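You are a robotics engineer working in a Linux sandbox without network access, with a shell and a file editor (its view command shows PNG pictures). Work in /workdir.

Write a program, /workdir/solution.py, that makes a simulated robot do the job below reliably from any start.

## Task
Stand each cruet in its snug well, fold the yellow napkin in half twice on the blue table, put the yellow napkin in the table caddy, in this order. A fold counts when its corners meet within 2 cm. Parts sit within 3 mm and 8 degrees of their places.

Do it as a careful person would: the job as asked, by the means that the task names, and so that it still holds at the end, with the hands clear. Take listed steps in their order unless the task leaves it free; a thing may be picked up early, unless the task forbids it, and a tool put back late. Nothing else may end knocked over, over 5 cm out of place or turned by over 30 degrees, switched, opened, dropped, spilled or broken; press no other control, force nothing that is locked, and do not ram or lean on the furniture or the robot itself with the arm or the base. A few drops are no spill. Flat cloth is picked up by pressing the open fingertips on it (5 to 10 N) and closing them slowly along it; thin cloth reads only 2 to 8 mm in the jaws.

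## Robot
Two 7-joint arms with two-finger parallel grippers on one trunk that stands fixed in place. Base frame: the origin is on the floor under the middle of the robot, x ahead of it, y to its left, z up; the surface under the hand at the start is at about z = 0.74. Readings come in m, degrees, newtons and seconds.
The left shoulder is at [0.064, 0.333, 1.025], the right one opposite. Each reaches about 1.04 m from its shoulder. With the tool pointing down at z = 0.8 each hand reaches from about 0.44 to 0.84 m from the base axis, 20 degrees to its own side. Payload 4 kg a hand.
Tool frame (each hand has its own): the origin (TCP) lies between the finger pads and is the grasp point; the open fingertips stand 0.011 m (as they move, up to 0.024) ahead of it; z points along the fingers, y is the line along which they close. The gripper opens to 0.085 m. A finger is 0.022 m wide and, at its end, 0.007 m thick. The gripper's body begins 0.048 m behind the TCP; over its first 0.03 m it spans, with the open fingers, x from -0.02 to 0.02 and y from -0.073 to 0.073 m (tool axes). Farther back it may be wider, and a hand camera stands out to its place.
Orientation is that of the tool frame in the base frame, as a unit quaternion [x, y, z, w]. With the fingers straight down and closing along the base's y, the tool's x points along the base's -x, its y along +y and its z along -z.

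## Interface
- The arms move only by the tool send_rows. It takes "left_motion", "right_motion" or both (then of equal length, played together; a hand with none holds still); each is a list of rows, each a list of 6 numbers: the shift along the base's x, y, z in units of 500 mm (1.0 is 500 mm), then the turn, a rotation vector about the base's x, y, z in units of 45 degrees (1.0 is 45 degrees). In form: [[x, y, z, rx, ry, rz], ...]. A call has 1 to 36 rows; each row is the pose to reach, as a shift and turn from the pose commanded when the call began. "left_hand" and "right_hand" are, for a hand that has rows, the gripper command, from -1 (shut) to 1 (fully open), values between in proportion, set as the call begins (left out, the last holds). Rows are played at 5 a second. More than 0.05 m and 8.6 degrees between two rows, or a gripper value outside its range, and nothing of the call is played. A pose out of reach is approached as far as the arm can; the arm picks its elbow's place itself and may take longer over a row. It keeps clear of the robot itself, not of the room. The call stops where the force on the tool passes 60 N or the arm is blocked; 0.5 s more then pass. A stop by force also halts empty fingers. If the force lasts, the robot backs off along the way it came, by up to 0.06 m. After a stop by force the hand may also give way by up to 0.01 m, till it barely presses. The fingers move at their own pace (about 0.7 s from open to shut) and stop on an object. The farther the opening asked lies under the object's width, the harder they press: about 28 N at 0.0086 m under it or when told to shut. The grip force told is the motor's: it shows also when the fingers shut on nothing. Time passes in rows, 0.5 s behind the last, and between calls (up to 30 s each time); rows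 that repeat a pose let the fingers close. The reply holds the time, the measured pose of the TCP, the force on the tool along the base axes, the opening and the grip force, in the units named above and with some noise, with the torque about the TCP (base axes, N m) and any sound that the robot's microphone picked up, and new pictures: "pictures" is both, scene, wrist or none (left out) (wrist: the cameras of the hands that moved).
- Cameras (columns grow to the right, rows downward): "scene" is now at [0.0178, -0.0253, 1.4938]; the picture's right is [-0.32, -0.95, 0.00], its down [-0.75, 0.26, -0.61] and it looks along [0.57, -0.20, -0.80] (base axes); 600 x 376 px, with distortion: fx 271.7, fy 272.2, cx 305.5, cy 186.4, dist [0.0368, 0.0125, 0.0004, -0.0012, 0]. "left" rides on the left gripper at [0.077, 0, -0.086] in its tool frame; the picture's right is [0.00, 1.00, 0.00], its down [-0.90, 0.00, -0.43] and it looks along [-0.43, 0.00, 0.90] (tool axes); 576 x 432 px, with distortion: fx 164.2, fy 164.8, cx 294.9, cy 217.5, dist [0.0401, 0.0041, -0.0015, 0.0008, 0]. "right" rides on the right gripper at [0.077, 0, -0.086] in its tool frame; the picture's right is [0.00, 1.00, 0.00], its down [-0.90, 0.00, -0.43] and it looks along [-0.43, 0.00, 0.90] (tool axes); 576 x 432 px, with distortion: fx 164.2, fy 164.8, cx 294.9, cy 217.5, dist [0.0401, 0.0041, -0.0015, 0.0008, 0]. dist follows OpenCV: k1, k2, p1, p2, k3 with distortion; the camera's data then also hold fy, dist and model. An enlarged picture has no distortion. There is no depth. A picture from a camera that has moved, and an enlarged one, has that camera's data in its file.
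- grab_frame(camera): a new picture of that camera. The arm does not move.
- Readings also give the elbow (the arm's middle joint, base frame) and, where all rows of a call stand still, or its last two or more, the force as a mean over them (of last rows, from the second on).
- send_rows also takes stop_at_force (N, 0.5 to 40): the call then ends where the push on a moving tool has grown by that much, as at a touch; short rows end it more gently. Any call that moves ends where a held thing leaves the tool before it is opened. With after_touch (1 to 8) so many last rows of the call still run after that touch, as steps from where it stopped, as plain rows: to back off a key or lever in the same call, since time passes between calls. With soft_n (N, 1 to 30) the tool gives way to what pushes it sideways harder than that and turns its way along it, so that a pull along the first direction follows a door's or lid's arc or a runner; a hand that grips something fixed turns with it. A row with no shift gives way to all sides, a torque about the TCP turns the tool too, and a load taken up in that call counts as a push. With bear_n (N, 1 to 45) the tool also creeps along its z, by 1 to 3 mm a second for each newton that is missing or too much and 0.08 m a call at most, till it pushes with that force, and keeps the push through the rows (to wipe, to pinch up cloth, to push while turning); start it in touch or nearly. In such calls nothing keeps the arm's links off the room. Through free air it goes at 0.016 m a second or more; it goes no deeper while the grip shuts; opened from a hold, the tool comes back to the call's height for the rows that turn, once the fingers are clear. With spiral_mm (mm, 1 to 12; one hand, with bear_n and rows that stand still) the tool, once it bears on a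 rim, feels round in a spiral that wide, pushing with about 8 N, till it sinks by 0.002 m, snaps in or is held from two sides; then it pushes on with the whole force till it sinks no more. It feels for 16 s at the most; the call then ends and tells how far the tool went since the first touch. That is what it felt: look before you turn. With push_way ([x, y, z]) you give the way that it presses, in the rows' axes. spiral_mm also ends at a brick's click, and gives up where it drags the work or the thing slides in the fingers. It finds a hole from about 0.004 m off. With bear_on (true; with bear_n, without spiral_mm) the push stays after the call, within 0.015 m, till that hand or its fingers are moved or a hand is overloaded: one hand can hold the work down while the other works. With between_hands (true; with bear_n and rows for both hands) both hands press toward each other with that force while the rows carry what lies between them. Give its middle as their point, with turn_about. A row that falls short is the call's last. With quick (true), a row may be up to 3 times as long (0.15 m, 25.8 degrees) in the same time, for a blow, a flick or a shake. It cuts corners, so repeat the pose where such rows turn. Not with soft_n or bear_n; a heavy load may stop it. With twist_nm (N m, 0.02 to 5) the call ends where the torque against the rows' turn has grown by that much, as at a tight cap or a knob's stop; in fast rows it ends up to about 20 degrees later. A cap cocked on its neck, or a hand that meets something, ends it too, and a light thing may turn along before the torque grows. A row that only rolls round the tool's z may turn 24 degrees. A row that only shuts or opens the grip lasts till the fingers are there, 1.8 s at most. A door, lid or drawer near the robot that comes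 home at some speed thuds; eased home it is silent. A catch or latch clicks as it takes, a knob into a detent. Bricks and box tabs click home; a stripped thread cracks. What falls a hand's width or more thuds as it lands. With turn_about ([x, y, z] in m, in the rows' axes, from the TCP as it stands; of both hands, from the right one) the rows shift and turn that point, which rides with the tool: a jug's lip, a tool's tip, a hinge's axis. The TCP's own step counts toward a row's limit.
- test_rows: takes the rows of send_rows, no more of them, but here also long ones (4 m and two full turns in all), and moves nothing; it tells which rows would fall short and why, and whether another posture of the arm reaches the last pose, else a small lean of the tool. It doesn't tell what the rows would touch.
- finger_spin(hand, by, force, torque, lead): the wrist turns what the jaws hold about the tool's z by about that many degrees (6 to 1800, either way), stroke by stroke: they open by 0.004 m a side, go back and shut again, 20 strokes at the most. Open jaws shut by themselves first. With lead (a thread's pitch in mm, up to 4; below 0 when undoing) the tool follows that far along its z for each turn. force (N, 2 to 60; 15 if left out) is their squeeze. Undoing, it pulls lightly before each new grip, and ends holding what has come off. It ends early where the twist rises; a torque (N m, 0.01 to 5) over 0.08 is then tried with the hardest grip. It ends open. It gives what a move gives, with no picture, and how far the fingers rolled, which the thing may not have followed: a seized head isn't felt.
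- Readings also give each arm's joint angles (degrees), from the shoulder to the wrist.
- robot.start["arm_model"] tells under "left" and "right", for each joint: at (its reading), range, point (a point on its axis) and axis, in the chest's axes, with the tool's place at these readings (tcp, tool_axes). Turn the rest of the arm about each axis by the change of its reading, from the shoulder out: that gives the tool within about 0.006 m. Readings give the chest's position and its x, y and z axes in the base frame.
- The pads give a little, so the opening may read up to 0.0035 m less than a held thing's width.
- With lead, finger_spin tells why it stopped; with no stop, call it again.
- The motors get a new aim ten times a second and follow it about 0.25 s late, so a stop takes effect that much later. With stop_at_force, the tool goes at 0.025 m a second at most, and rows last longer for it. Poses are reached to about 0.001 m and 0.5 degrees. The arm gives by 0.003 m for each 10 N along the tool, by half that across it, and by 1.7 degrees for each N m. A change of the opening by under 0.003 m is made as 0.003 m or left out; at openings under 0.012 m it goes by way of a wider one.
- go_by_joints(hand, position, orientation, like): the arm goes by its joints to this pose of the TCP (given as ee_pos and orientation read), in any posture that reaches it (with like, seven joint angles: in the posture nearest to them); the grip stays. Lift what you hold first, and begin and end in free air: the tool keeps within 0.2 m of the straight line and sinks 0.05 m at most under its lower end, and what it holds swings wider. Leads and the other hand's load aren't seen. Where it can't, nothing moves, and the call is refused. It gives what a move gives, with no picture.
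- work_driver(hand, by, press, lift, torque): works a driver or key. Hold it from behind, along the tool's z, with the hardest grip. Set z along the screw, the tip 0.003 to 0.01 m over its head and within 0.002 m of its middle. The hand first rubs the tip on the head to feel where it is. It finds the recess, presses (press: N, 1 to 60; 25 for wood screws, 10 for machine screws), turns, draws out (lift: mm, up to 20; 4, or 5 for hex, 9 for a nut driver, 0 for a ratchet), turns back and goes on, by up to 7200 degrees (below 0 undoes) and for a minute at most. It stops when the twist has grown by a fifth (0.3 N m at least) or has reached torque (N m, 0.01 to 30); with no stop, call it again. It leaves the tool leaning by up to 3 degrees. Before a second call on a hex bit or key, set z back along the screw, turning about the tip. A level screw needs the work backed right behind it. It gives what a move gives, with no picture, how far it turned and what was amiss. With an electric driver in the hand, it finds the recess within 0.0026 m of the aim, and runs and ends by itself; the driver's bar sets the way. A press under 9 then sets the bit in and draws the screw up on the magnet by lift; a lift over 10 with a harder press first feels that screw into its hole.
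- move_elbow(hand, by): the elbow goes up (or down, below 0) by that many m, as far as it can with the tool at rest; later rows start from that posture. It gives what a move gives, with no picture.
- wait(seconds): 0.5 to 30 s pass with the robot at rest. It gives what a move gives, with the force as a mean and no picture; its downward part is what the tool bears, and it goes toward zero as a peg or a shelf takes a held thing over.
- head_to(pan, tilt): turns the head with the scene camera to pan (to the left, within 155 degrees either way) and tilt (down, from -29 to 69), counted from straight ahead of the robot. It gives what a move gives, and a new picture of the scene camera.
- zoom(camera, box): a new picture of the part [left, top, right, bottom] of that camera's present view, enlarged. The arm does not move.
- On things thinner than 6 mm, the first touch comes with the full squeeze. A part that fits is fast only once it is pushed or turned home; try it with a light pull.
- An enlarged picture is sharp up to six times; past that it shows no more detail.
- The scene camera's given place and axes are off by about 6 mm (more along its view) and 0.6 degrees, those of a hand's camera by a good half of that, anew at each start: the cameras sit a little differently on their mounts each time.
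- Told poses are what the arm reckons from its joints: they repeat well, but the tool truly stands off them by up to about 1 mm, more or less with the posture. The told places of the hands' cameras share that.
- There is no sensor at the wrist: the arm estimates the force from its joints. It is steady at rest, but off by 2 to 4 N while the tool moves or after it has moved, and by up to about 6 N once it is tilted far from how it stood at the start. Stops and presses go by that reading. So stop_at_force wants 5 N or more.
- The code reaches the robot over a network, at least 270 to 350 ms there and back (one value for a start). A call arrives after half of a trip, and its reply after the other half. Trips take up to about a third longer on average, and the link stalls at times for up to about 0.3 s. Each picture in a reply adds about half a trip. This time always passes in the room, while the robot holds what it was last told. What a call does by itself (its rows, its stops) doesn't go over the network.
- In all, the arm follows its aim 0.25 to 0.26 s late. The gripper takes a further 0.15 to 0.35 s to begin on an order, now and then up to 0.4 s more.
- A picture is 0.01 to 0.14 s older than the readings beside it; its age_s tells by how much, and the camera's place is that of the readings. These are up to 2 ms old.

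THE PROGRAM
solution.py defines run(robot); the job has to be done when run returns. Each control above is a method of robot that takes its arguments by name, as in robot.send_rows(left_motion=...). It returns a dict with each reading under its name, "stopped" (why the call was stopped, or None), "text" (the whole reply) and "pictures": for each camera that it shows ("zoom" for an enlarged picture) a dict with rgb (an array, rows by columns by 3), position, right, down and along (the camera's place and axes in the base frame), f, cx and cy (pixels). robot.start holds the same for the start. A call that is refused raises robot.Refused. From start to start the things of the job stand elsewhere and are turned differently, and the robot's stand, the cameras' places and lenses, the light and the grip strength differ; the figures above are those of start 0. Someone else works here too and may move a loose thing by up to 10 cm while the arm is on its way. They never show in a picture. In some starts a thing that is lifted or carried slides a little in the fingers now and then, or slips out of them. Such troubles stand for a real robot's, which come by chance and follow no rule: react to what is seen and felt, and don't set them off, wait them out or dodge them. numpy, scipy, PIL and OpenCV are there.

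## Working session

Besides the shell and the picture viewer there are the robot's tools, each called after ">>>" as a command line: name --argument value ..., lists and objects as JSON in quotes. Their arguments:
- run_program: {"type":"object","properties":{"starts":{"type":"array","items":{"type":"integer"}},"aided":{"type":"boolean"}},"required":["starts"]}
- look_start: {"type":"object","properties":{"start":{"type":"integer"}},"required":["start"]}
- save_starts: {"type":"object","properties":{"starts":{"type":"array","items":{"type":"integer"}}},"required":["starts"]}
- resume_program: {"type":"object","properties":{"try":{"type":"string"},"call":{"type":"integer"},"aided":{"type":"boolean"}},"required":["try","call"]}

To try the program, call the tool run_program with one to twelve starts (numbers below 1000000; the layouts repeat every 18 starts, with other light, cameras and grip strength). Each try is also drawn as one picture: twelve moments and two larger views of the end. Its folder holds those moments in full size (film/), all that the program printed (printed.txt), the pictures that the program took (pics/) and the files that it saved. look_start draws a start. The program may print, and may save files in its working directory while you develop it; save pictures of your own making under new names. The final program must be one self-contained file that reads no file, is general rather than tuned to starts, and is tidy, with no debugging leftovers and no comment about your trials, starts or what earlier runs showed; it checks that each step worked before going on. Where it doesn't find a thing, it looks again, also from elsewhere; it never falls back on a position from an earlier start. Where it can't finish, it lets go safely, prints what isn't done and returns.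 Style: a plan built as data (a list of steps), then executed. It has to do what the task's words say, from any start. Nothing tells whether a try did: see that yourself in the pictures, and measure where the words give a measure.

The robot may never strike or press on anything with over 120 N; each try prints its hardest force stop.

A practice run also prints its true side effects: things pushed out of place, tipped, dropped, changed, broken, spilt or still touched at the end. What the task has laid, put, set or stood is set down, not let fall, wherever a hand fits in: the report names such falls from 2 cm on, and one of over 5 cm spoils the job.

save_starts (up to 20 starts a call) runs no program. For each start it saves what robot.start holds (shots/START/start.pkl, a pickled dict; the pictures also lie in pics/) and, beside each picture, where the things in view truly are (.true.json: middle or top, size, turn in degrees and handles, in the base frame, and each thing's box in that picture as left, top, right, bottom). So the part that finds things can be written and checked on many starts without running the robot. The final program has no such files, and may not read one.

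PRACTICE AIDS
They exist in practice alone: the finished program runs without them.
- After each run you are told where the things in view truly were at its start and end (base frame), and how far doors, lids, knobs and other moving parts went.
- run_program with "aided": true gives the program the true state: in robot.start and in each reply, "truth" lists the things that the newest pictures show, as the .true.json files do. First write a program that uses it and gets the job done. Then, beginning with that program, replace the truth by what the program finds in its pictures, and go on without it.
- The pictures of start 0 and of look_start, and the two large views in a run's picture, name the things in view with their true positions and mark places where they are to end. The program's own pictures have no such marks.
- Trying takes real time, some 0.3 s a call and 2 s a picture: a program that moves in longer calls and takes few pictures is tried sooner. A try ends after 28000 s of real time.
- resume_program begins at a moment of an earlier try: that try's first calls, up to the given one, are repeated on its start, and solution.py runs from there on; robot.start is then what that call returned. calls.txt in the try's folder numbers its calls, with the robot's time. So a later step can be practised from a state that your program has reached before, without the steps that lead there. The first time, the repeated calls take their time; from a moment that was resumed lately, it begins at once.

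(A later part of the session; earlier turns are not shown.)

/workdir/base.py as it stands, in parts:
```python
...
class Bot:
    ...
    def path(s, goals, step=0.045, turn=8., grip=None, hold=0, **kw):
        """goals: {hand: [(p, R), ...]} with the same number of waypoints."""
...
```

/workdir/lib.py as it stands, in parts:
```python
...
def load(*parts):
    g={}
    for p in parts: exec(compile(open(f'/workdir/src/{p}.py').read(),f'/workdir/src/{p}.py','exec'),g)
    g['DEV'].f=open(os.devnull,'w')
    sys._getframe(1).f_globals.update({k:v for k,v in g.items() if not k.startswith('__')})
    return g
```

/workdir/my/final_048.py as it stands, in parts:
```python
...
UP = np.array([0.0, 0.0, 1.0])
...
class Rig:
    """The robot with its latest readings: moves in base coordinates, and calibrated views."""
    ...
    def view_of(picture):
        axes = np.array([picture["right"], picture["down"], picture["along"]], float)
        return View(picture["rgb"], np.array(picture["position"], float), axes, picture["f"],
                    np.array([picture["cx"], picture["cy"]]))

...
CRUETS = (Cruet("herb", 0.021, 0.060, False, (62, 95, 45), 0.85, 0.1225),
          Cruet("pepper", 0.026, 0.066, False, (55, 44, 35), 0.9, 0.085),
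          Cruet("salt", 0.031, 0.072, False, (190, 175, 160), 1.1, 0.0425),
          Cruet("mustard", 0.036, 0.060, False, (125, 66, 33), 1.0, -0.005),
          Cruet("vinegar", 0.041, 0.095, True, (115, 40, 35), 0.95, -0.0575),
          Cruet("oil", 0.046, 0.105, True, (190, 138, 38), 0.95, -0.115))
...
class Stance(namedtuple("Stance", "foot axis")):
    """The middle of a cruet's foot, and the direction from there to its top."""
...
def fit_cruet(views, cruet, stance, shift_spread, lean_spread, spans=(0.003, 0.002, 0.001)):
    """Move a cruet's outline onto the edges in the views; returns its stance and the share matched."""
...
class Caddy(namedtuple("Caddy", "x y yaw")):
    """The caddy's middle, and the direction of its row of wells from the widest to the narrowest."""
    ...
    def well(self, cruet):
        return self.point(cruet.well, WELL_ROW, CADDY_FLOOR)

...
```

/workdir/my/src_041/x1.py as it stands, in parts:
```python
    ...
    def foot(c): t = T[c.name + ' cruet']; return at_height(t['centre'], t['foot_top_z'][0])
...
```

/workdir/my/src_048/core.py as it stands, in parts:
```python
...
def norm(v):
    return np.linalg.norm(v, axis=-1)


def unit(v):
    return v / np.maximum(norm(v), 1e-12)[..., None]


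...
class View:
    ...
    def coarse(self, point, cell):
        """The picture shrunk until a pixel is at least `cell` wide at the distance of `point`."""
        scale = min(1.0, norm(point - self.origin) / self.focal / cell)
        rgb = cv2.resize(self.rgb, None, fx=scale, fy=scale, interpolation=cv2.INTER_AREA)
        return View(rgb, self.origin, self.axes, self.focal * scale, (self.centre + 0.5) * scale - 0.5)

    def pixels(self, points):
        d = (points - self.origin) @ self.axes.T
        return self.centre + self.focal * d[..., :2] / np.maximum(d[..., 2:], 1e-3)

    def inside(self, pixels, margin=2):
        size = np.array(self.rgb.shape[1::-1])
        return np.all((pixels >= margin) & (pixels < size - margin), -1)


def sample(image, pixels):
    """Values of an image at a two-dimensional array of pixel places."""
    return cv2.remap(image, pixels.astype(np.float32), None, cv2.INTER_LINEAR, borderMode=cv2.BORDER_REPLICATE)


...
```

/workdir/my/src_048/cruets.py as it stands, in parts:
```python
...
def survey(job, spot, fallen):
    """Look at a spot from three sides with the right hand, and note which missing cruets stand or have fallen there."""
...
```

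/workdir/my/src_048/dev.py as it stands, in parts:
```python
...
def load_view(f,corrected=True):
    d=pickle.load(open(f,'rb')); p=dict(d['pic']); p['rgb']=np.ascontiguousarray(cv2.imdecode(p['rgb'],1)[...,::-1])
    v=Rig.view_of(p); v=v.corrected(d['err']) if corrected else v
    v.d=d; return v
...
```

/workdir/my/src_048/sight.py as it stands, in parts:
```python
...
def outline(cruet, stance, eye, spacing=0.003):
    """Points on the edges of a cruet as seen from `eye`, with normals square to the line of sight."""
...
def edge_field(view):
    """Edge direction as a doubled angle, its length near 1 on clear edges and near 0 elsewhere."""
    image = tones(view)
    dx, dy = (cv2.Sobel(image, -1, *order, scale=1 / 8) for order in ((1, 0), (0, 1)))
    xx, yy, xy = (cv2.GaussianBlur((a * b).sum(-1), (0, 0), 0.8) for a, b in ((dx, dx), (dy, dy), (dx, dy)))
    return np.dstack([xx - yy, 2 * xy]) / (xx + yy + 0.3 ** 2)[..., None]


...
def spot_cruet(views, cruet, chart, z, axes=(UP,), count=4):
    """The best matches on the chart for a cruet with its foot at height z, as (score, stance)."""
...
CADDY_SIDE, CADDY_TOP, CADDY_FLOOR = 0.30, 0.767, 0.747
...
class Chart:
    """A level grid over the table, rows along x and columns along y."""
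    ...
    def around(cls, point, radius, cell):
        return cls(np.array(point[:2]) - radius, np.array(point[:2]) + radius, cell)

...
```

```bash
cd /workdir; sed -n 1420,1500p solution.py; echo ......; sed -n 1880,1970p solution.py
```

```text
def stand_cruets(job, count):
    """Stand one more cruet in its well, so that `count` of them are in place."""
    find_cruets(job)
    stand_up_fallen(job)
    if len(job.seated) >= count:
        return
    cruet = next_cruet(job)
    carry = pick_standing(job, cruet)
    insert_cruet(job, carry)
    stance = release_cruet(job)
    job.rig.move("right", raised(viewpoint(stance.point(0.04), 0.22, yaw_of(carry.place[1]), 32), 0.90), grip=FULL_GAP)
    if sight_cruet(job, cruet, stance, 0.005, 1.35) is None:
        lose(job, cruet, stance.foot, "is not seen in its well")
    job.seated.add(cruet)


# ---------------------------------------------------------------- sliding the napkin on the table

BEST_LEAN = -4.5
PRESS = dict(bear_n=6, push_way=[0, 0, -1])


def view_from_above(job, middle):
    park(job, "left")
    target = job.edge.point((0.21, middle))
    job.rig.swing("right", viewpoint(target, 0.38, job.edge.yaw, 11))
    return job.rig.look("right", target, 0.27)


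def view_napkin(job):
    """The napkin as the right hand's camera sees it from above: in its lane, or else to either side of it."""
    for middle in job.lane + np.array([0, 0.25, -0.25]):
        view = view_from_above(job, middle)
        job.edge = fit_edge(view, job.edge, middle) or job.edge
        with suppress(Failure):
            return Napkin(view, job.edge, middle)
    raise Failure("the napkin is not in sight")


def find_napkin(job):
    """Find the table's edge, the napkin, and the lane between the other things in which to fold it."""
    job.edge = job.edge or near_edge(job.table)
    job.lane = job.edge.place(job.table.mean(0))[1]
    with suppress(Failure):
        job.lane = Napkin(view_table(job), job.edge, job.lane).middle[1]
    right, left = view_napkin(job).room()
    job.lane = float(np.clip((right + left) / 2, left - SIDE / 2 - 0.035, left - SIDE / 2 - 0.012))
    job.rig.turn_head(job.edge.point((0.15, job.lane)))


def lead(job, *stages, **options):
    """Lead the hands through stages, each a pose for every hand, and check that they got there."""
    rig = job.rig
    stopped = rig.follow({hand: [stage[hand] for stage in stages] for hand in stages[0]}, **options)
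    if not stopped and 0.003 < max(norm(rig.pose(hand)[0] - p) for hand, (p, _) in stages[-1].items()) < 0.015:
        stopped = go(job, stages[-1], **options)
    for hand, pose in stages[-1].items():
        if not rig.arrived(hand, pose, 0.008):
            raise Failure(f"the {hand} hand did not get to its place: {stopped or 'out of reach'}")


def go(job, stage, **options):
    """Lead the hands toward one stage; returns why the robot stopped, if it did."""
    return job.rig.follow({hand: [pose] for hand, pose in stage.items()}, **options)


def stay(job, hands, **options):
    return go(job, {hand: job.rig.pose(hand) for hand in hands}, **options)


def shifted(poses, by):
    return {hand: (p + by, r) for hand, (p, r) in poses.items()}


def rise(job, hands):
    go(job, {hand: raised(job.rig.pose(hand), FREE_Z) for hand in hands}, hold=0)


def hover(job, poses):
......
    raise Failure("the caddy does not stay in its place")


def check_caddy(job):
    """See that the napkin lies flat within the caddy; slide it in if it rests on the rim, and draw a wave out of it."""
    for may_smooth in (True, True, False, False):
        view = view_from_above(job, bay(job)[1])
        update_caddy(job, view)
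        napkin = Napkin(view, job.edge, bay(job)[1], 0.014)
        axes, (corner, short) = toward(job.caddy.yaw - job.edge.yaw + np.array([0, 90])), napkin.drawn_in_corner()
        low, high = np.percentile((napkin.chart.places[napkin.white] - bay(job)) @ axes.T, (0.5, 99.5), 0)
        if norm(low + high) > 0.18:
            break
        if np.any(np.maximum(-low, high) > BAY_SIZE / 2 + 0.004):
            if max(high - low) > 0.23:
                break
            places = [bay(job) + (low + high) / 2 @ axes, bay(job)]
        elif may_smooth and napkin.length < 0.19 and norm(short) > 0.021:
            places = corner + 0.02 * unit(napkin.middle - corner) + np.outer([0, 1.2], short)
        else:
            return
        poses = fingertip_poses(job, "left", job.edge.point(places, 0.011))
        press_and_lead(job, [{"left": pose} for pose in poses], 0.0)
    raise Failure("the napkin does not lie within the caddy")


# ---------------------------------------------------------------- the plan

Step = namedtuple("Step", "goal action arguments attempts")


def build_plan():
    return [
        Step("find the blue table", find_table, (), 2),
        Step("find the caddy and its wells", measure_wells, (), 3),
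        Step("find the cruets", find_cruets, (), 2),
        *(Step(f"stand cruet {number} of {len(CRUETS)} in its well", stand_cruets, (number,), 8)
          for number in range(1, len(CRUETS) + 1)),
        Step("find the napkin", find_napkin, (), 3),
        Step("fold the napkin in half", fold_once, (), 5),
        Step("check the first fold", check_fold, (FIRST_FOLD,), 2),
        Step("turn the folded napkin", turn_strip, (), 3),
        Step("fold the napkin in half again", fold_again, (), 4),
        Step("check the second fold", check_fold, (SECOND_FOLD,), 2),
        Step("put the napkin in the caddy", put_in_caddy, (), 4),
        Step("check the napkin in the caddy", check_caddy, (), 2),
        Step("take the hands away", park, HANDS, 2),
    ]


def let_go(job):
    """Set down whatever the hands hold, and lift them clear of the table."""
    if job.hold is not None:
        job.hold.lay_back()
    for set_down in (set_cruet_aside, put_cruet_down):
        if job.held is not None:
            attempt(job, "set the cruet down", set_down)
    if job.held is not None:
        raise Failure(f"the {job.held.cruet.name} cruet is still in the hand")
    rise(job, HANDS)


def attempt(job, goal, action, *arguments):
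    """Try an action once; tells whether it worked, and prints what was amiss if not."""
    try:
        action(job, *arguments)
        return True
    except (Failure, job.rig.robot.Refused) as trouble:
        print(f"{goal}: {trouble}")
    except (ValueError, IndexError, cv2.error) as trouble:
        print(f"{goal}: a picture showed too little to work with ({trouble})")
    return False


def perform(job, step):
    """Try a step, each time with empty hands, until it works or its attempts are used up."""
    for _ in range(step.attempts):
        if attempt(job, step.goal, step.action, *step.arguments):
            return True
        if not any(attempt(job, "let go", let_go) for _ in range(2)):
            break
    return False


def run(robot):
    job, plan = Job(robot), build_plan()
    for index, step in enumerate(plan):
        if not perform(job, step):
            print("Not done: " + "; ".join(left.goal for left in plan[index:]))
            return
    print("Done: the cruets stand in their wells and the folded napkin lies in the caddy.")
```

```bash
cd /workdir; sed -n 70,135p runs/048_start444/calls.txt | cut -c1-200; ls runs/048_start444/pics | wc -l; ls runs/048_start444/pics | grep png | sed -n 20,60p | tr '\n' ' '; cat t_mont.py
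```

```text
70 204.3 s zoom
71 206.8 s send_rows
72 207.2 s zoom
73 210.9 s send_rows
74 211.3 s zoom
75 213.5 s send_rows
76 213.9 s zoom
77 219.1 s send_rows
78 219.5 s zoom
79 223.4 s send_rows
80 223.8 s zoom
81 226.8 s send_rows
82 230.2 s send_rows
83 247.3 s send_rows
84 249.2 s send_rows
85 250.7 s send_rows
86 252.6 s send_rows
87 252.9 s zoom
88 254.3 s send_rows
89 259.7 s go_by_joints
90 260.1 s zoom
91 266.9 s go_by_joints
92 267.3 s zoom
93 272.5 s go_by_joints
94 272.9 s zoom
95 278.0 s go_by_joints
96 278.4 s zoom
97 297.2 s go_by_joints
98 297.6 s zoom
99 304.8 s go_by_joints
100 305.2 s zoom
101 311.1 s go_by_joints
102 311.5 s zoom
103 317.3 s go_by_joints
104 317.6 s zoom
105 340.3 s go_by_joints
106 340.7 s zoom
107 345.3 s go_by_joints
108 345.7 s zoom
109 349.9 s go_by_joints
110 350.3 s zoom
111 370.2 s go_by_joints
112 370.6 s zoom
113 376.0 s go_by_joints
114 376.4 s zoom
115 381.8 s go_by_joints
116 382.2 s zoom
117 408.2 s go_by_joints
118 408.6 s zoom
119 413.6 s go_by_joints
120 414.0 s zoom
121 418.9 s go_by_joints
122 419.3 s zoom
123 434.4 s go_by_joints
124 434.9 s zoom
125 441.0 s go_by_joints
126 441.4 s zoom
127 447.5 s go_by_joints
128 447.9 s zoom
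129 468.9 s go_by_joints
130 469.3 s zoom
131 474.0 s go_by_joints
132 474.4 s zoom
133 478.8 s go_by_joints
134 479.1 s zoom
135 501.2 s go_by_joints
440
051_zoom.png 054_zoom.png 056_zoom.png 062_zoom.png 067_zoom.png 069_zoom.png 071_zoom.png 074_zoom.png 076_zoom.png 079_zoom.png 084_zoom.png 089_zoom.png 091_zoom.png 094_zoom.png 096_zoom.png 099_zoom.png 101_zoom.png 109_zoom.png 112_zoom.png 115_zoom.png 117_zoom.png 119_zoom.png 122_zoom.png 124_zoom.png 126_zoom.png 129_zoom.png 132_zoom.png 134_zoom.png 136_zoom.png 139_zoom.png 141_zoom.png 143_zoom.png 146_zoom.png 148_zoom.png 150_zoom.png 153_zoom.png 155_zoom.png 157_zoom.png 160_zoom.png 162_zoom.png 164_zoom.png import sys, cv2, numpy as np
run=sys.argv[1]; W=int(sys.argv[2]); cols=int(sys.argv[3]); ims=[]
for n in sys.argv[4:]:
    im=cv2.imread(f"runs/{run}/pics/{int(n):03d}_zoom.png")
    s=W/max(im.shape[:2]); im=cv2.resize(im,None,fx=s,fy=s,interpolation=cv2.INTER_AREA)
    c=np.zeros((W*3//4 if im.shape[0]<=W*3//4 else W,W,3),np.uint8); c=np.zeros((W,W,3),np.uint8); c[:im.shape[0],:im.shape[1]]=im
    cv2.putText(c,n,(4,18),0,0.6,(0,255,0),2); ims.append(c)
while len(ims)%cols: ims.append(np.zeros_like(ims[0]))
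cv2.imwrite("my/a.png",np.vstack([np.hstack(ims[i:i+cols]) for i in range(0,len(ims),cols)]))
```

```bash
cd /workdir; python t_mont.py 048_start444 420 3 76 79 84 89 91 94 96 99 101
```

```text
(no output)
```

View /workdir/my/a.png

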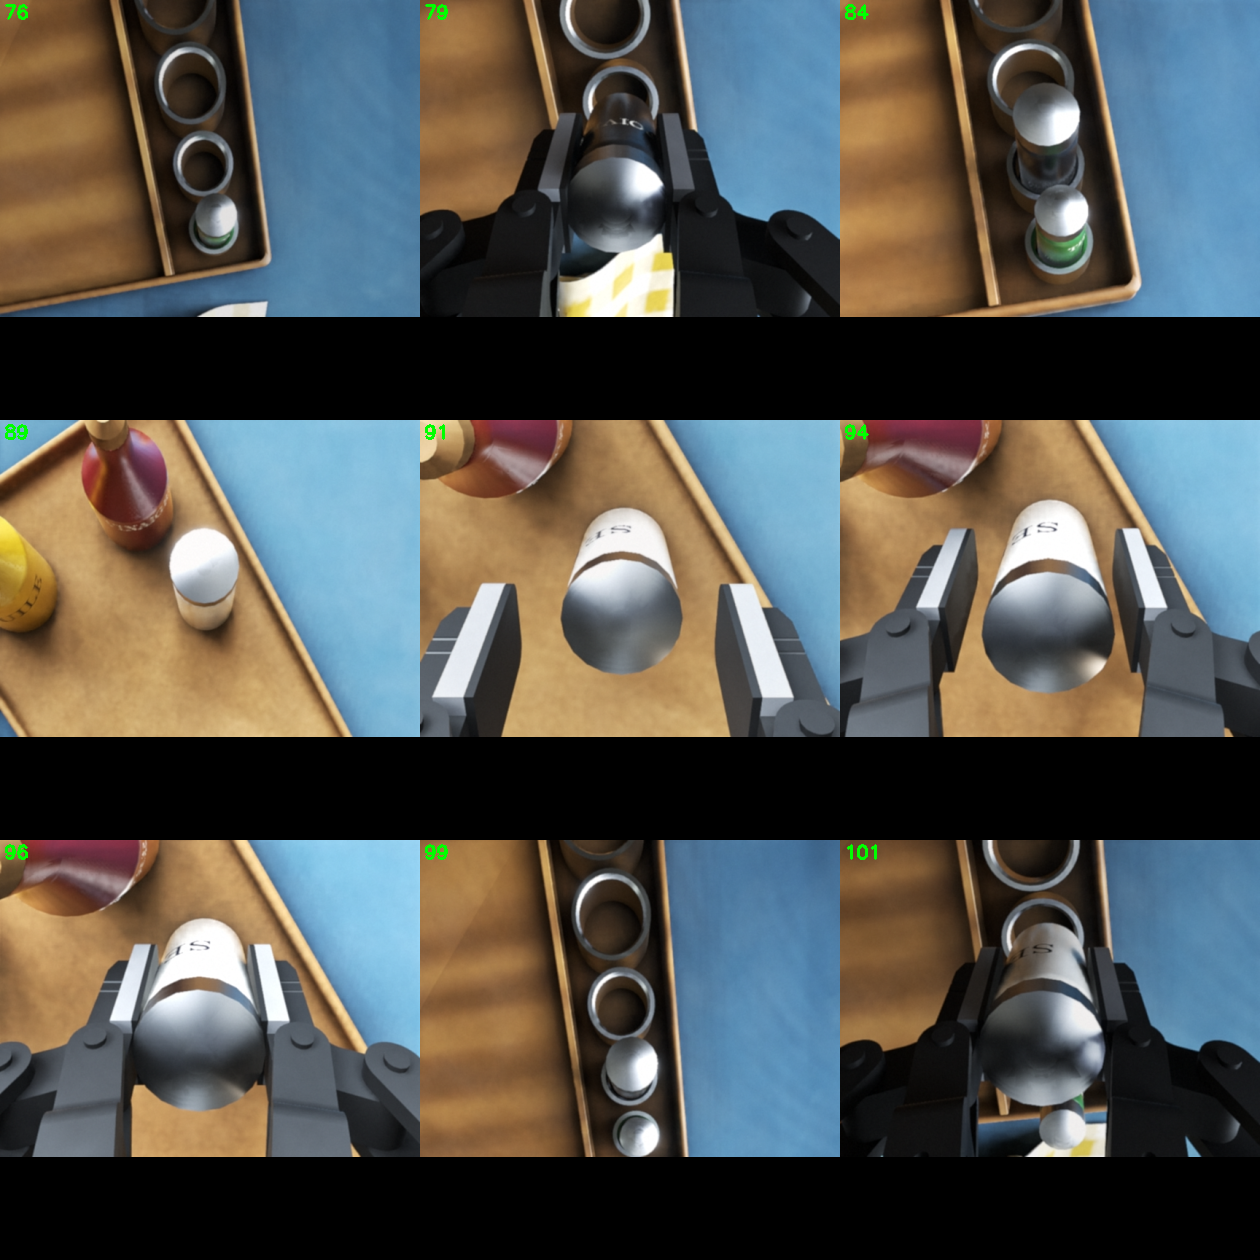

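```bash
cd /workdir; python t_mont.py 048_start444 420 3 109 112 115 117 119 122; cat runs/048_start444/pics/109_zoom.json | head -30; sed -n 76,90p runs/048_start444/calls.txt
```

```text
{"position": [0.7041, -0.185, 1.0132], "right": [0.9905, -0.1378, 0.0024], "down": [-0.1366, -0.9843, -0.1116], "along": [0.0177, 0.1103, -0.9937], "f": 744.0, "cx": 296.6, "cy": 481.0, "age_s": 0.027}76 213.9 s zoom
77 219.1 s send_rows
78 219.5 s zoom
79 223.4 s send_rows
80 223.8 s zoom
81 226.8 s send_rows
82 230.2 s send_rows
83 247.3 s send_rows
84 249.2 s send_rows
85 250.7 s send_rows
86 252.6 s send_rows
87 252.9 s zoom
88 254.3 s send_rows
89 259.7 s go_by_joints
90 260.1 s zoom
```

View /workdir/my/a.png

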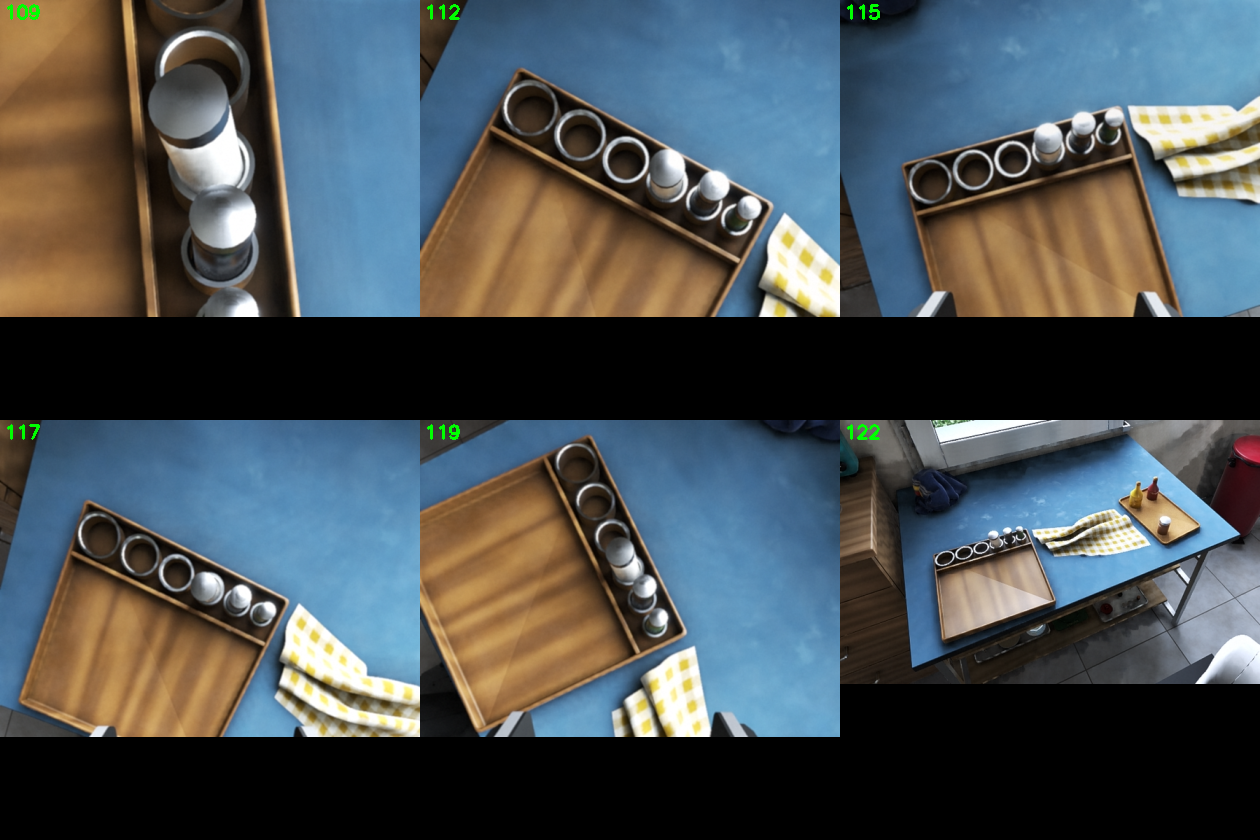

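```bash
cd /workdir; cat lib.py | head -60; grep -c . runs/048_start444/calls.txt; awk '{print}' runs/048_start444/calls.txt | sed -n 335,375p | tr '\n' ';'; ls runs/048_start444/pics | grep png | tr '\n' ' ' | sed 's/_zoom.png//g'
```

```text
import sys,glob,os
def load(*parts):
    g={}
    for p in parts: exec(compile(open(f'/workdir/src/{p}.py').read(),f'/workdir/src/{p}.py','exec'),g)
    g['DEV'].f=open(os.devnull,'w')
    sys._getframe(1).f_globals.update({k:v for k,v in g.items() if not k.startswith('__')})
    return g
559
335 1528.4 s go_by_joints;336 1528.8 s zoom;337 1534.8 s go_by_joints;338 1535.3 s zoom;339 1541.4 s go_by_joints;340 1541.8 s zoom;341 1563.4 s go_by_joints;342 1563.8 s zoom;343 1568.5 s go_by_joints;344 1568.9 s zoom;345 1573.3 s go_by_joints;346 1573.7 s zoom;347 1594.2 s go_by_joints;348 1594.7 s zoom;349 1600.2 s go_by_joints;350 1600.6 s zoom;351 1606.2 s go_by_joints;352 1606.7 s zoom;353 1623.2 s send_rows;354 1628.9 s go_by_joints;355 1629.3 s zoom;356 1634.2 s go_by_joints;357 1634.6 s zoom;358 1639.8 s go_by_joints;359 1640.2 s zoom;360 1645.2 s go_by_joints;361 1645.6 s zoom;362 1666.3 s go_by_joints;363 1667.4 s send_rows;364 1667.8 s zoom;365 1670.3 s send_rows;366 1670.7 s zoom;367 1673.9 s send_rows;368 1674.4 s zoom;369 1676.6 s send_rows;370 1677.0 s zoom;371 1682.3 s send_rows;372 1682.7 s zoom;373 1686.7 s send_rows;374 1687.2 s zoom;375 1690.2 s send_rows;000_left.png 000_right.png 000_scene.png 005_scene.png 006 007_scene.png 008 009 013 017 021 026 031 034 037 040 044 046 049 051 054 056 062 067 069 071 074 076 079 084 089 091 094 096 099 101 109 112 115 117 119 122 124 126 129 132 134 136 139 141 143 146 148 150 153 155 157 160 162 164 167 169 171 175 177 179 181 184 186 188 190 193 195 197 199 202 204 207 209 211 213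 215 218 220 222 225 227 229 231 235 237 239 241 244 246 248 250 252 255 257 259 261 263 266 268 270 272 274 276 279 281 283 285 287 289 293 295 297 299 301 303 305 308 310 312 314 316 318 321 323 325 327 329 331 334 336 338 340 342 344 346 350 352 354 356 358 360 362 365 367 369 371 373 375 377 380 382 384 386 388 390 392 394 396 399 401 403 406 408 410 412 415 417 419 421 424 426 432 436 438 440 442 444 446 451 455 457 459 461 463 465 471 474 476 477_scene.png 479 486 495 504 514 515 519 529 536 538 546 553 554 558 568 575 577 579 581 589 590 594 605 607 614 
```

```bash
cd /workdir; cat > t_lean.py <<'E'
import sys, json, cv2, numpy as np
import importlib.util
g={}; exec(open('my/final_048.py').read(), g); globals().update({k:v for k,v in g.items() if not k.startswith('__')})
def V(run,n):
    d=json.load(open(f'runs/{run}/pics/{n:03d}_zoom.json')); d['rgb']=cv2.imread(f'runs/{run}/pics/{n:03d}_zoom.png')[...,::-1].copy()
    return Rig.view_of(d)
if __name__=='__main__':
    run='048_start444'; salt=CRUETS[2]
    for ns in ((109,),(115,117,119),(177,179,181),(237,239,241),(295,297,299),(352,354,356),(410,412,415),(432,),(451,),(471,)):
        vs=[V(run,n) for n in ns]
        cad=Caddy(0.608,-0.022,-92.5)
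        out=[]
        for c in CRUETS[:3]:
            s,sh=fit_cruet(vs,c,Stance(cad.well(c),UP),(0.003,0.003,0.002),8,(0.006,0.004,0.003,0.002,0.001))
            out.append(f"{c.name} {np.round(s.foot*1000,1)} lean {np.round(np.degrees(s.axis[:2]),1)} sh {sh:.2f}")
        print(ns,*out,sep='\n    ')
E
python t_lean.py; python t_mont.py 048_start444 420 3 177 295 352 410 432 451
```

```text
(109,)
    herb [ 715.7 -150.2  747.7] lean [0.1 3. ] sh 0.18
    pepper [ 717.2 -109.5  749.4] lean [ 0.1 -1.2] sh 0.85
    salt [719.6 -72.8 755.7] lean [-6.5  1.1] sh 0.53
(115, 117, 119)
    herb [ 716.1 -146.1  748.6] lean [1.1 1.7] sh 0.74
    pepper [ 718.2 -110.7  747.3] lean [0.4 2.4] sh 0.82
    salt [721.6 -71.  742.6] lean [ 1.  -0.9] sh 0.77
(177, 179, 181)
    herb [ 715.9 -145.9  749.3] lean [1.1 1.9] sh 0.70
    pepper [ 713.7 -107.4  747.7] lean [ 4.5 -0.5] sh 0.69
    salt [721.9 -70.6 741. ] lean [ 0.7 -1. ] sh 0.78
(237, 239, 241)
    herb [ 719.7 -151.1  747.1] lean [-2.6  6.1] sh 0.73
    pepper [ 716.9 -109.   746.5] lean [2. 1.] sh 0.71
    salt [720.8 -70.7 740.9] lean [ 2.6 -0.4] sh 0.76
(295, 297, 299)
    herb [ 716.  -146.2  749.8] lean [0.8 2.6] sh 0.70
    pepper [ 717.2 -107.6  747.5] lean [ 1.  -0.7] sh 0.68
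    salt [721.  -70.6 741.1] lean [ 2.  -1.1] sh 0.78
(352, 354, 356)
    herb [ 716.4 -146.1  747.9] lean [1.1 1.7] sh 0.74
    pepper [ 715.8 -109.3  745.8] lean [3.1 1. ] sh 0.73
    salt [722.5 -70.9 740.1] lean [ 0.8 -0.5] sh 0.75
(410, 412, 415)
    herb [ 712.5 -145.3  746.6] lean [ 4.3 -0.2] sh 0.52
    pepper [ 713.9 -107.8  747. ] lean [ 4.  -0.5] sh 0.47
    salt [720.3 -70.5 738.6] lean [ 3.4 -0.2] sh 0.54
(432,)
    herb [ 716.5 -149.4  747. ] lean [0. 0.] sh 0.00
    pepper [ 718.2 -112.4  747. ] lean [-0.8  2.9] sh 0.09
    salt [723.9 -69.7 749. ] lean [-4.9  1.1] sh 0.73
(451,)
    herb [ 716.5 -149.4  747. ] lean [0. 0.] sh 0.00
    pepper [ 718.2 -111.9  747. ] lean [0. 0.] sh 0.00
    salt [720.  -69.4 747. ] lean [0. 0.] sh 0.00
(471,)
    herb [ 716.5 -149.4  747. ] lean [0. 0.] sh 0.00
    pepper [ 718.2 -111.9  747. ] lean [0. 0.] sh 0.00
    salt [720.  -69.4 747. ] lean [0. 0.] sh 0.00
```

View /workdir/my/a.png

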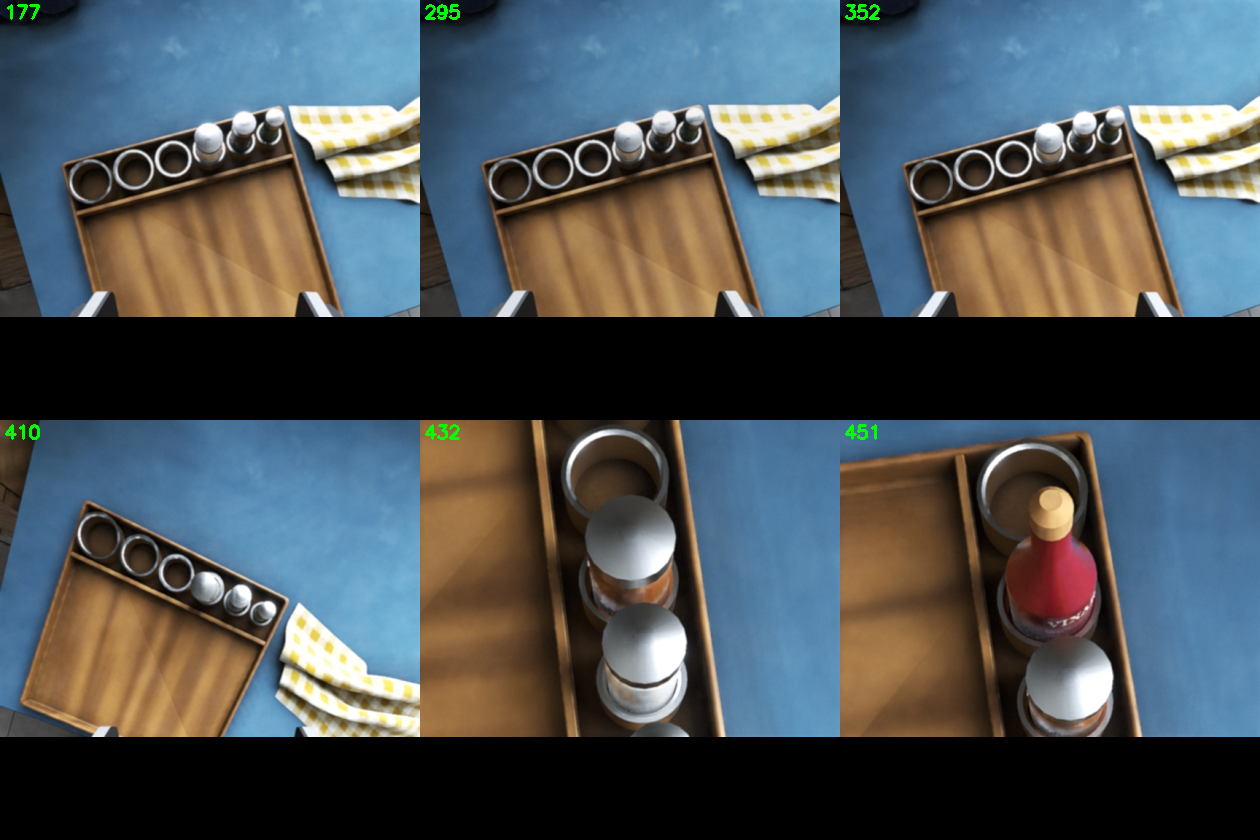

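```bash
cd /workdir; cat > t_well.py <<'E'
from t_lean import *
import glob,os,re
CAD={442:(0.622,-0.005,-94),443:(0.618,-0.042,-177),444:(0.608,-0.022,-92.5),445:(0.68,0.06,-176),446:(0.674,0.017,-99),447:(0.616,0.079,82),448:(0.675,0.058,-94),449:(0.618,-0.039,-88),450:(0.61,0.027,-91),451:(0.687,0.048,0),452:(0.612,-0.044,-88),453:(0.658,-0.036,12)}
def sc(view,c,st,within=0.008):
    best=(0,0,0)
    for score,m in spot_cruet([view],c,Chart.around(st.foot,within,0.001),st.foot[2],[st.axis],2):
        m,sh=fit_cruet([view],c,m,(0.003,0.003,0.0001),0.02)
        best=max(best,(score+sh,score,sh))
    return best
for s,cad in CAD.items():
    run=f'048_start{s}'; cad=Caddy(*cad)
    for f in sorted(glob.glob(f'runs/{run}/pics/*_zoom.json')):
        d=json.load(open(f)); n=int(os.path.basename(f)[:3])
        tilt=np.degrees(np.arccos(-d['along'][2]))
        if not(5.5<tilt<7.5 and 0.99<d['position'][2]<1.04): continue
        v=V(run,n); px=np.array([v.pixels(cad.well(c)+UP*c.height/2) for c in CRUETS])
        k=norm(px-np.array(v.rgb.shape[1::-1])/2).argmin()
        if norm(px[k]-np.array(v.rgb.shape[1::-1])/2)>80: continue
        out=[f'{CRUETS[j].name} {sc(v,CRUETS[j],Stance(cad.well(CRUETS[j]),UP))[0]:.2f}' if 0<=j<6 else '-' for j in (k-1,k,k+1)]
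        print(s,n,'|',*[o.ljust(14) for o in out])
E
python t_well.py | head -90
```

```text
442 62 | -              herb 1.59      pepper 1.04   
442 86 | herb 1.76      pepper 1.92    salt 0.84     
442 109 | pepper 1.91    salt 1.96      mustard 0.84  
442 131 | salt 1.68      mustard 1.91   vinegar 0.00  
442 154 | mustard 1.76   vinegar 1.22   oil 0.00      
442 176 | vinegar 1.23   oil 1.89       -             
443 83 | herb 1.72      pepper 1.51    salt 1.17     
443 105 | pepper 1.61    salt 1.48      mustard 0.80  
443 142 | salt 1.54      mustard 1.14   vinegar 0.00  
443 164 | mustard 1.35   vinegar 1.14   oil 0.00      
443 185 | vinegar 1.30   oil 1.37       -             
444 62 | -              herb 1.39      pepper 1.23   
444 84 | herb 1.67      pepper 1.80    salt 0.85     
444 109 | pepper 1.78    salt 1.18      mustard 0.00  
444 432 | salt 1.81      mustard 1.80   vinegar 0.00  
444 451 | mustard 1.70   vinegar 1.45   oil 0.00      
444 471 | vinegar 1.59   oil 1.86       -             
445 63 | -              herb 1.56      pepper 0.82   
445 85 | herb 1.61      pepper 1.59    salt 1.15     
445 109 | pepper 1.76    salt 1.46      mustard 0.77  
445 148 | salt 1.74      mustard 1.37   vinegar 0.00  
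445 191 | mustard 1.58   vinegar 1.36   oil 0.00      
445 212 | vinegar 1.44   oil 1.66       -             
446 64 | -              herb 1.61      pepper 0.86   
446 88 | herb 1.70      pepper 1.82    salt 0.92     
446 110 | pepper 1.83    salt 1.92      mustard 0.61  
446 132 | salt 1.70      mustard 1.71   vinegar 0.00  
446 154 | mustard 1.73   vinegar 1.47   oil 0.00      
446 177 | vinegar 1.47   oil 1.68       -             
447 62 | -              herb 1.60      pepper 1.09   
447 84 | herb 1.50      pepper 1.77    salt 1.21     
447 106 | pepper 1.47    salt 1.91      mustard 1.18  
447 127 | salt 1.17      mustard 1.57   vinegar 1.13  
447 151 | mustard 1.13   vinegar 1.50   oil 0.71      
447 172 | vinegar 0.80   oil 1.79       -             
448 66 | -              herb 1.75      pepper 1.04   
448 90 | herb 1.76      pepper 1.75    salt 0.75     
448 115 | pepper 1.82    salt 1.86      mustard 0.77  
448 138 | mustard 1.11   vinegar 1.57   oil 0.86      
448 181 | salt 1.87      mustard 1.70   vinegar 0.83  
448 205 | vinegar 1.55   oil 1.91       -             
449 63 | -              herb 1.69      pepper 0.94   
449 87 | herb 1.76      pepper 1.71    salt 0.75     
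449 110 | pepper 1.76    salt 1.70      mustard 0.86  
449 133 | salt 1.71      mustard 1.57   vinegar 0.00  
449 155 | mustard 1.49   vinegar 1.37   oil 0.00      
449 177 | vinegar 1.27   oil 1.65       -             
450 63 | -              herb 1.65      pepper 1.04   
450 87 | herb 1.90      pepper 1.94    salt 1.07     
450 110 | pepper 1.85    salt 1.86      mustard 0.87  
450 131 | salt 1.84      mustard 1.68   vinegar 0.00  
450 257 | mustard 1.68   vinegar 1.45   oil 0.00      
450 279 | vinegar 1.38   oil 1.58       -             
451 64 | -              herb 1.67      pepper 1.15   
451 86 | herb 1.27      pepper 1.78    salt 0.97     
451 108 | pepper 1.37    salt 1.92      mustard 1.09  
451 129 | salt 1.27      mustard 1.78   vinegar 0.86  
451 152 | mustard 1.26   vinegar 1.55   oil 0.00      
451 173 | vinegar 0.95   oil 1.83       -             
452 62 | -              herb 1.57      pepper 1.03   
452 86 | herb 1.77      pepper 1.63    salt 0.88     
452 109 | pepper 1.70    salt 1.61      mustard 0.78  
452 154 | salt 1.79      mustard 1.54   vinegar 0.00  
452 176 | mustard 1.54   vinegar 1.49   oil 0.00      
452 197 | vinegar 1.19   oil 1.69       -             
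453 63 | -              herb 1.72      pepper 1.21   
453 87 | herb 1.32      pepper 1.85    salt 1.22     
453 109 | pepper 1.31    salt 1.99      mustard 1.38  
453 131 | salt 1.33      mustard 1.80   vinegar 1.15  
453 154 | mustard 1.33   vinegar 1.63   oil 0.97      
453 198 | vinegar 1.01   oil 1.91       -             
```

```bash
cd /workdir; cat t_surv.py | head -50; ls -d runs/04[2-6]* | tr '\n' ' '; ls runs/044_start430 | head -30 | tr '\n' ' '; sed -n 1,60p src/dev.py | cut -c1-220
```

```text
# replay saved surveys through the present survey() with all cruets missing
from lib import *
import types,time
g=load('core','dev','sight','seen','cruets')
for d in sorted(sum([glob.glob(f'runs/{p}') for p in sys.argv[1].split(',')],[])):
    fs=sorted(glob.glob(d+'/v*survey.pkl')); T={}
    for f in sorted(glob.glob(d+'/v*table.pkl'))[:2]:
        for t in load_view(f).d['truth']:
            if 'centre' in t: T[t['name']]=t
    for k in eval(sys.argv[2]):
        if 3*k+3>len(fs): continue
        views=[load_view(f) for f in fs[3*k:3*k+3]]
        for v in views:
            for t in v.d['truth']:
                if 'centre' in t: T[t['name']]=t
        job=Job.__new__(Job); it=iter(views)
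        job.rig=types.SimpleNamespace(arms={'right':types.SimpleNamespace(bearing=lambda p:0)},swing=lambda *a:0,look=lambda *a:next(it))
        c=T['table caddy']; job.caddy=Caddy(*c['centre'][:2],c['yaw']); job.stances={}; job.seated=set(); job.last_seen=None
        tb=spot_table(load_view(sorted(glob.glob(d+'/v*table.pkl'))[0])); job.table=tb
        spot=views[1].on_plane(np.array(views[1].rgb.shape[1::-1])/2,0.77); t0=time.time()
        survey(job,spot,k>0)
        print(d[5:],k,mm(spot[:2]),[(c.name,'up' if s.upright() else 'LIE',mm([norm(s.point(c.height/2)-T[c.name+' cruet']['centre'])])[0] if c.name+' cruet' in T else None) for c,s in job.stances.items()],round(time.time()-t0),flush=True)
runs/042_start414 runs/043_start418 runs/043_start419 runs/043_start420 runs/043_start421 runs/043_start422 runs/043_start423 runs/043_start424 runs/043_start425 runs/043_start426 runs/043_start427 runs/043_start428 runs/043_start429 runs/044_start430 runs/044_start431 runs/044_start432 runs/044_start433 runs/044_start434 runs/044_start435 runs/044_start436 runs/044_start437 runs/046_start420 calls.txt film film.png log.txt pics printed.txt solution.py v004_room.pkl v006_table.pkl v007_table.pkl v010_wells.pkl v014_wells.pkl v018_wells.pkl v022_wells.pkl v025_table.pkl v027_survey.pkl v029_survey.pkl v031_survey.pkl v034_herb_hover.pkl v036_herb_near.pkl v038_herb_open.pkl v040_herb_held.pkl v047_wells.pkl v049_survey.pkl v051_survey.pkl v053_survey.pkl v056_herb_hover.pkl v058_herb_near.pkl v060_herb_open.pkl v062_herb_held.pkl 
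import pickle, os, sys
np.set_printoptions(precision=4, suppress=True, linewidth=200)
class Dev:
    def __init__(s): s.f=None; s.T={}; s.n=0; s.tag=''; s.last=None
    def log(s,*a):
        if s.f is None: s.f=open('log.txt','w')
        print(*a,file=s.f,flush=True)
    def truth(s,r):
        for t in r.get('truth') or []:
            if 'centre' in t: s.T[t['name']]=t
    def off(s,c,st):
        t=s.T.get(c.name+' cruet')
        return '' if t is None else f"err {((st.foot+st.axis*c.height/2-t['centre'])*1000).round(1)}"
    def called(s,rig,name,args,r):
        s.n+=1; s.truth(r)
        if name=='zoom':
            p=dict(r['pictures']['zoom']); p['rgb']=cv2.imencode('.png',p['rgb'][...,::-1])[1]
            pickle.dump(dict(pic=p,cam=args['camera'],tag=s.tag,err=rig.camera_errors[args['camera']].copy(),truth=r.get('truth'),
                state={k:v for k,v in rig.state.items() if k not in('pictures','text','truth','arm_model')}),open(f'v{s.n:03d}_{s.tag}.pkl','wb'))
            s.log(s.n,'zoom',args['camera'],s.tag); return
        hs=[h for h in HANDS if h+'_motion' in args or args.get('hand')==h]
        st=rig.state
        s.log(s.n,name,'t',st['time'],{k:v for k,v in args.items() if 'motion' not in k and k not in('position','orientation','like')},
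              *[f"{h} {st[h+'_ee_pos']} F {st[h+'_contact_force']} gap {st[h+'_finger_gap']} q {[round(x) for x in st[h+'_joint angles']]}" for h in hs],'STOP '+r['stopped'] if r.get('stopped') else '')
        extra=[l for l in r.get('text','').split('\n') if l.strip() and not l.startswith(('left','right','time','chest','head','truth','stopped'))]
        if extra: s.log('     ',' | '.join(extra)[:400])
DEV=Dev()
def load_view(f,corrected=True):
    d=pickle.load(open(f,'rb')); p=dict(d['pic']); p['rgb']=np.ascontiguousarray(cv2.imdecode(p['rgb'],1)[...,::-1])
    v=Rig.view_of(p); v=v.corrected(d['err']) if corrected else v
    v.d=d; return v
import re
def start_no(): return int(re.findall(r'start(\d+)', os.getcwd())[-1])
def mm(v): return (np.array(v) * 1000).round().astype(int).tolist()
def own(job):
    c = np.array(DEV.T['yellow napkin']['own_corners']); return np.c_[job.edge.place(c), c[:, 2] - 0.74]
def spread(c): return mm(max(norm(a - b) for a in c for b in c))
def _corners(job, c):
    if 'yellow napkin' not in DEV.T: return mm(c)
    return f"{mm(c)} true {mm(own(job))}"
def _snap(job, tag):
    if 'yellow napkin' not in DEV.T: return
    old = DEV.tag; DEV.tag = old + tag; job.rig.look('scene', job.edge.point((0.15, job.lane)), 0.3); DEV.tag = old; DEV.log('R', tag, mm(own(job)))
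def _napkin(n):
    if not DEV.save: return
    im = np.ascontiguousarray(n.rgb[..., ::-1] * n.seen[..., None]); cv2.drawContours(im, cv2.findContours(n.mask.astype(np.uint8), 0, 1)[0], -1, (0, 0, 255), 1)
    im[60, ::4] = (0, 255, 0); cv2.imwrite(f'n{DEV.n:03d}_{DEV.tag}.jpg', im[::-1, ::-1])
DEV.corners = _corners; DEV.snap = _snap; DEV.mm = mm; DEV.napkin = _napkin; DEV.save = 'start' in os.getcwd()
def _folded(job, n):
    t = ''
    if 'yellow napkin' in DEV.T:
        c = own(job); t = f"c1-c0 {mm(c[1] - c[0])} c2-c3 {mm(c[2] - c[3])}" + (f" c3-c0 {mm(c[3] - c[0])} spread {spread(c)}" if n.length < 0.3 else '')
    print('fold', mm([n.length, n.width]), t); DEV.log('R fold', mm([n.length, n.width]), t)
DEV.folded = _folded
DEV.options = {}

def _fallen(job, cruet, choice):
    if choice.pose is None: DEV.log('R choice', cruet.name, None); return
    p, r = choice.pose; z = r.apply(UP)
```

```bash
cd /workdir; cat > t_top.py <<'E'
from lib import *
g=load('core','dev','sight','seen','cruets')
def top_scores(views,c,well,zmin):
    out=[]; sh=np.pad((Chart.around((0,0),0.004,0.001).xy).reshape(-1,2),((0,0),(0,1)))
    for v in views:
        v=v.coarse(well,0.0009); field=edge_field(v)
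        points,normals=outline(c,Stance(well,UP),v.origin,0.002); k=points[:,2]>zmin; points,normals=points[k],normals[k]
        along=v.pixels(points+1e-4*np.cross(normals,unit(points-v.origin)))-v.pixels(points)
        angle=2*np.arctan2(along[:,0],-along[:,1]); px=v.pixels(points+sh[:,None])
        agree=(sample(field,px)*np.stack([np.cos(angle),np.sin(angle)],-1)).sum(-1)
        out.append(np.where(v.inside(px),agree,0).mean(1))
    return np.array(out)
rows=[]
for d in sorted(glob.glob('runs/03[5-9]_*')+glob.glob('runs/04[0-6]_*')):
    fs=sorted(glob.glob(d+'/v*survey.pkl'))
    for k in range(1,min(len(fs)//3,7)):
        views=[load_view(f) for f in fs[3*k:3*k+3]]; T={}
        for v in views:
            for t in v.d['truth'] or []:
                if 'centre' in t: T[t['name']]=t
        if 'table caddy' not in T: continue
        c=T['table caddy']; cad=Caddy(*c['centre'][:2],c['yaw'])
        for cr in CRUETS:
            w=cad.well(cr)
            if not all(v.inside(v.pixels(w+np.array([[0,0,0],[0,0,cr.height]])),30).all() for v in views): continue
            t=T.get(cr.name+' cruet'); dist=norm(np.array(t['centre'])-w-UP*cr.height/2) if t else 1
            s=top_scores(views,cr,w,CADDY_FLOOR+cr.height-(0.045 if cr.necked else 0.02))
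            full=max([m[0] for m in spot_cruet(views,cr,Chart.around(w,0.005,0.002),CADDY_FLOOR)],default=0)/cr.clarity
            rows.append((cr.name,dist<0.005,s.mean(0).max(),s.min(0).max(),full,d,k,dist))
import pickle; pickle.dump(rows,open('my/top.pkl','wb'))
for cr in CRUETS:
    for seated in (True,False):
        a=np.array([r[2:5] for r in rows if r[0]==cr.name and r[1]==seated]).reshape(-1,3)
        if len(a): print(cr.name.ljust(8),'seated' if seated else 'empty ',len(a),*[f'{n} {np.percentile(a[:,i],(0,10,50,90,100)).round(2)}' for i,n in enumerate(('mean','min','full'))])
E
time python t_top.py | head -30
```

```text
herb     seated 7 mean [0.67 0.69 0.72 0.77 0.79] min [0.58 0.6  0.66 0.71 0.74] full [0.83 0.89 0.97 1.03 1.09]
herb     empty  3 mean [0.11 0.14 0.27 0.31 0.32] min [-0.12 -0.1   0.    0.02  0.03] full [0.41 0.41 0.42 0.58 0.62]
pepper   seated 3 mean [0.84 0.84 0.85 0.85 0.85] min [0.81 0.81 0.83 0.83 0.83] full [1.06 1.06 1.08 1.11 1.12]
pepper   empty  4 mean [0.18 0.22 0.32 0.34 0.35] min [0.03 0.03 0.06 0.07 0.08] full [0.52 0.57 0.73 0.84 0.87]
salt     seated 3 mean [0.77 0.78 0.79 0.83 0.84] min [0.64 0.67 0.78 0.78 0.78] full [0.93 0.93 0.94 1.05 1.08]
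salt     empty  6 mean [-0.09 -0.02  0.07  0.26  0.31] min [-0.27 -0.17 -0.03 -0.    0.01] full [0.36 0.38 0.45 0.62 0.63]
mustard  seated 5 mean [0.79 0.81 0.84 0.86 0.87] min [0.67 0.68 0.76 0.8  0.81] full [0.86 0.9  0.98 1.   1.02]
mustard  empty  5 mean [0.06 0.07 0.08 0.52 0.54] min [-0.2  -0.2  -0.17  0.2   0.21] full [0.31 0.33 0.37 0.68 0.72]
vinegar  seated 2 mean [0.64 0.66 0.73 0.8  0.82] min [0.56 0.58 0.67 0.76 0.78] full [0.91 0.91 0.93 0.95 0.96]
vinegar  empty  2 mean [-0.19 -0.17 -0.1  -0.03 -0.01] min [-0.53 -0.49 -0.35 -0.21 -0.17] full [0.53 0.54 0.6  0.66 0.68]
oil      empty  4 mean [-0.19 -0.18 -0.16 -0.04  0.01] min [-0.45 -0.42 -0.33 -0.13 -0.04] full [0.4  0.41 0.44 0.56 0.6 ]
real	0m12.766s
user	0m11.421s
sys	0m1.166s
```

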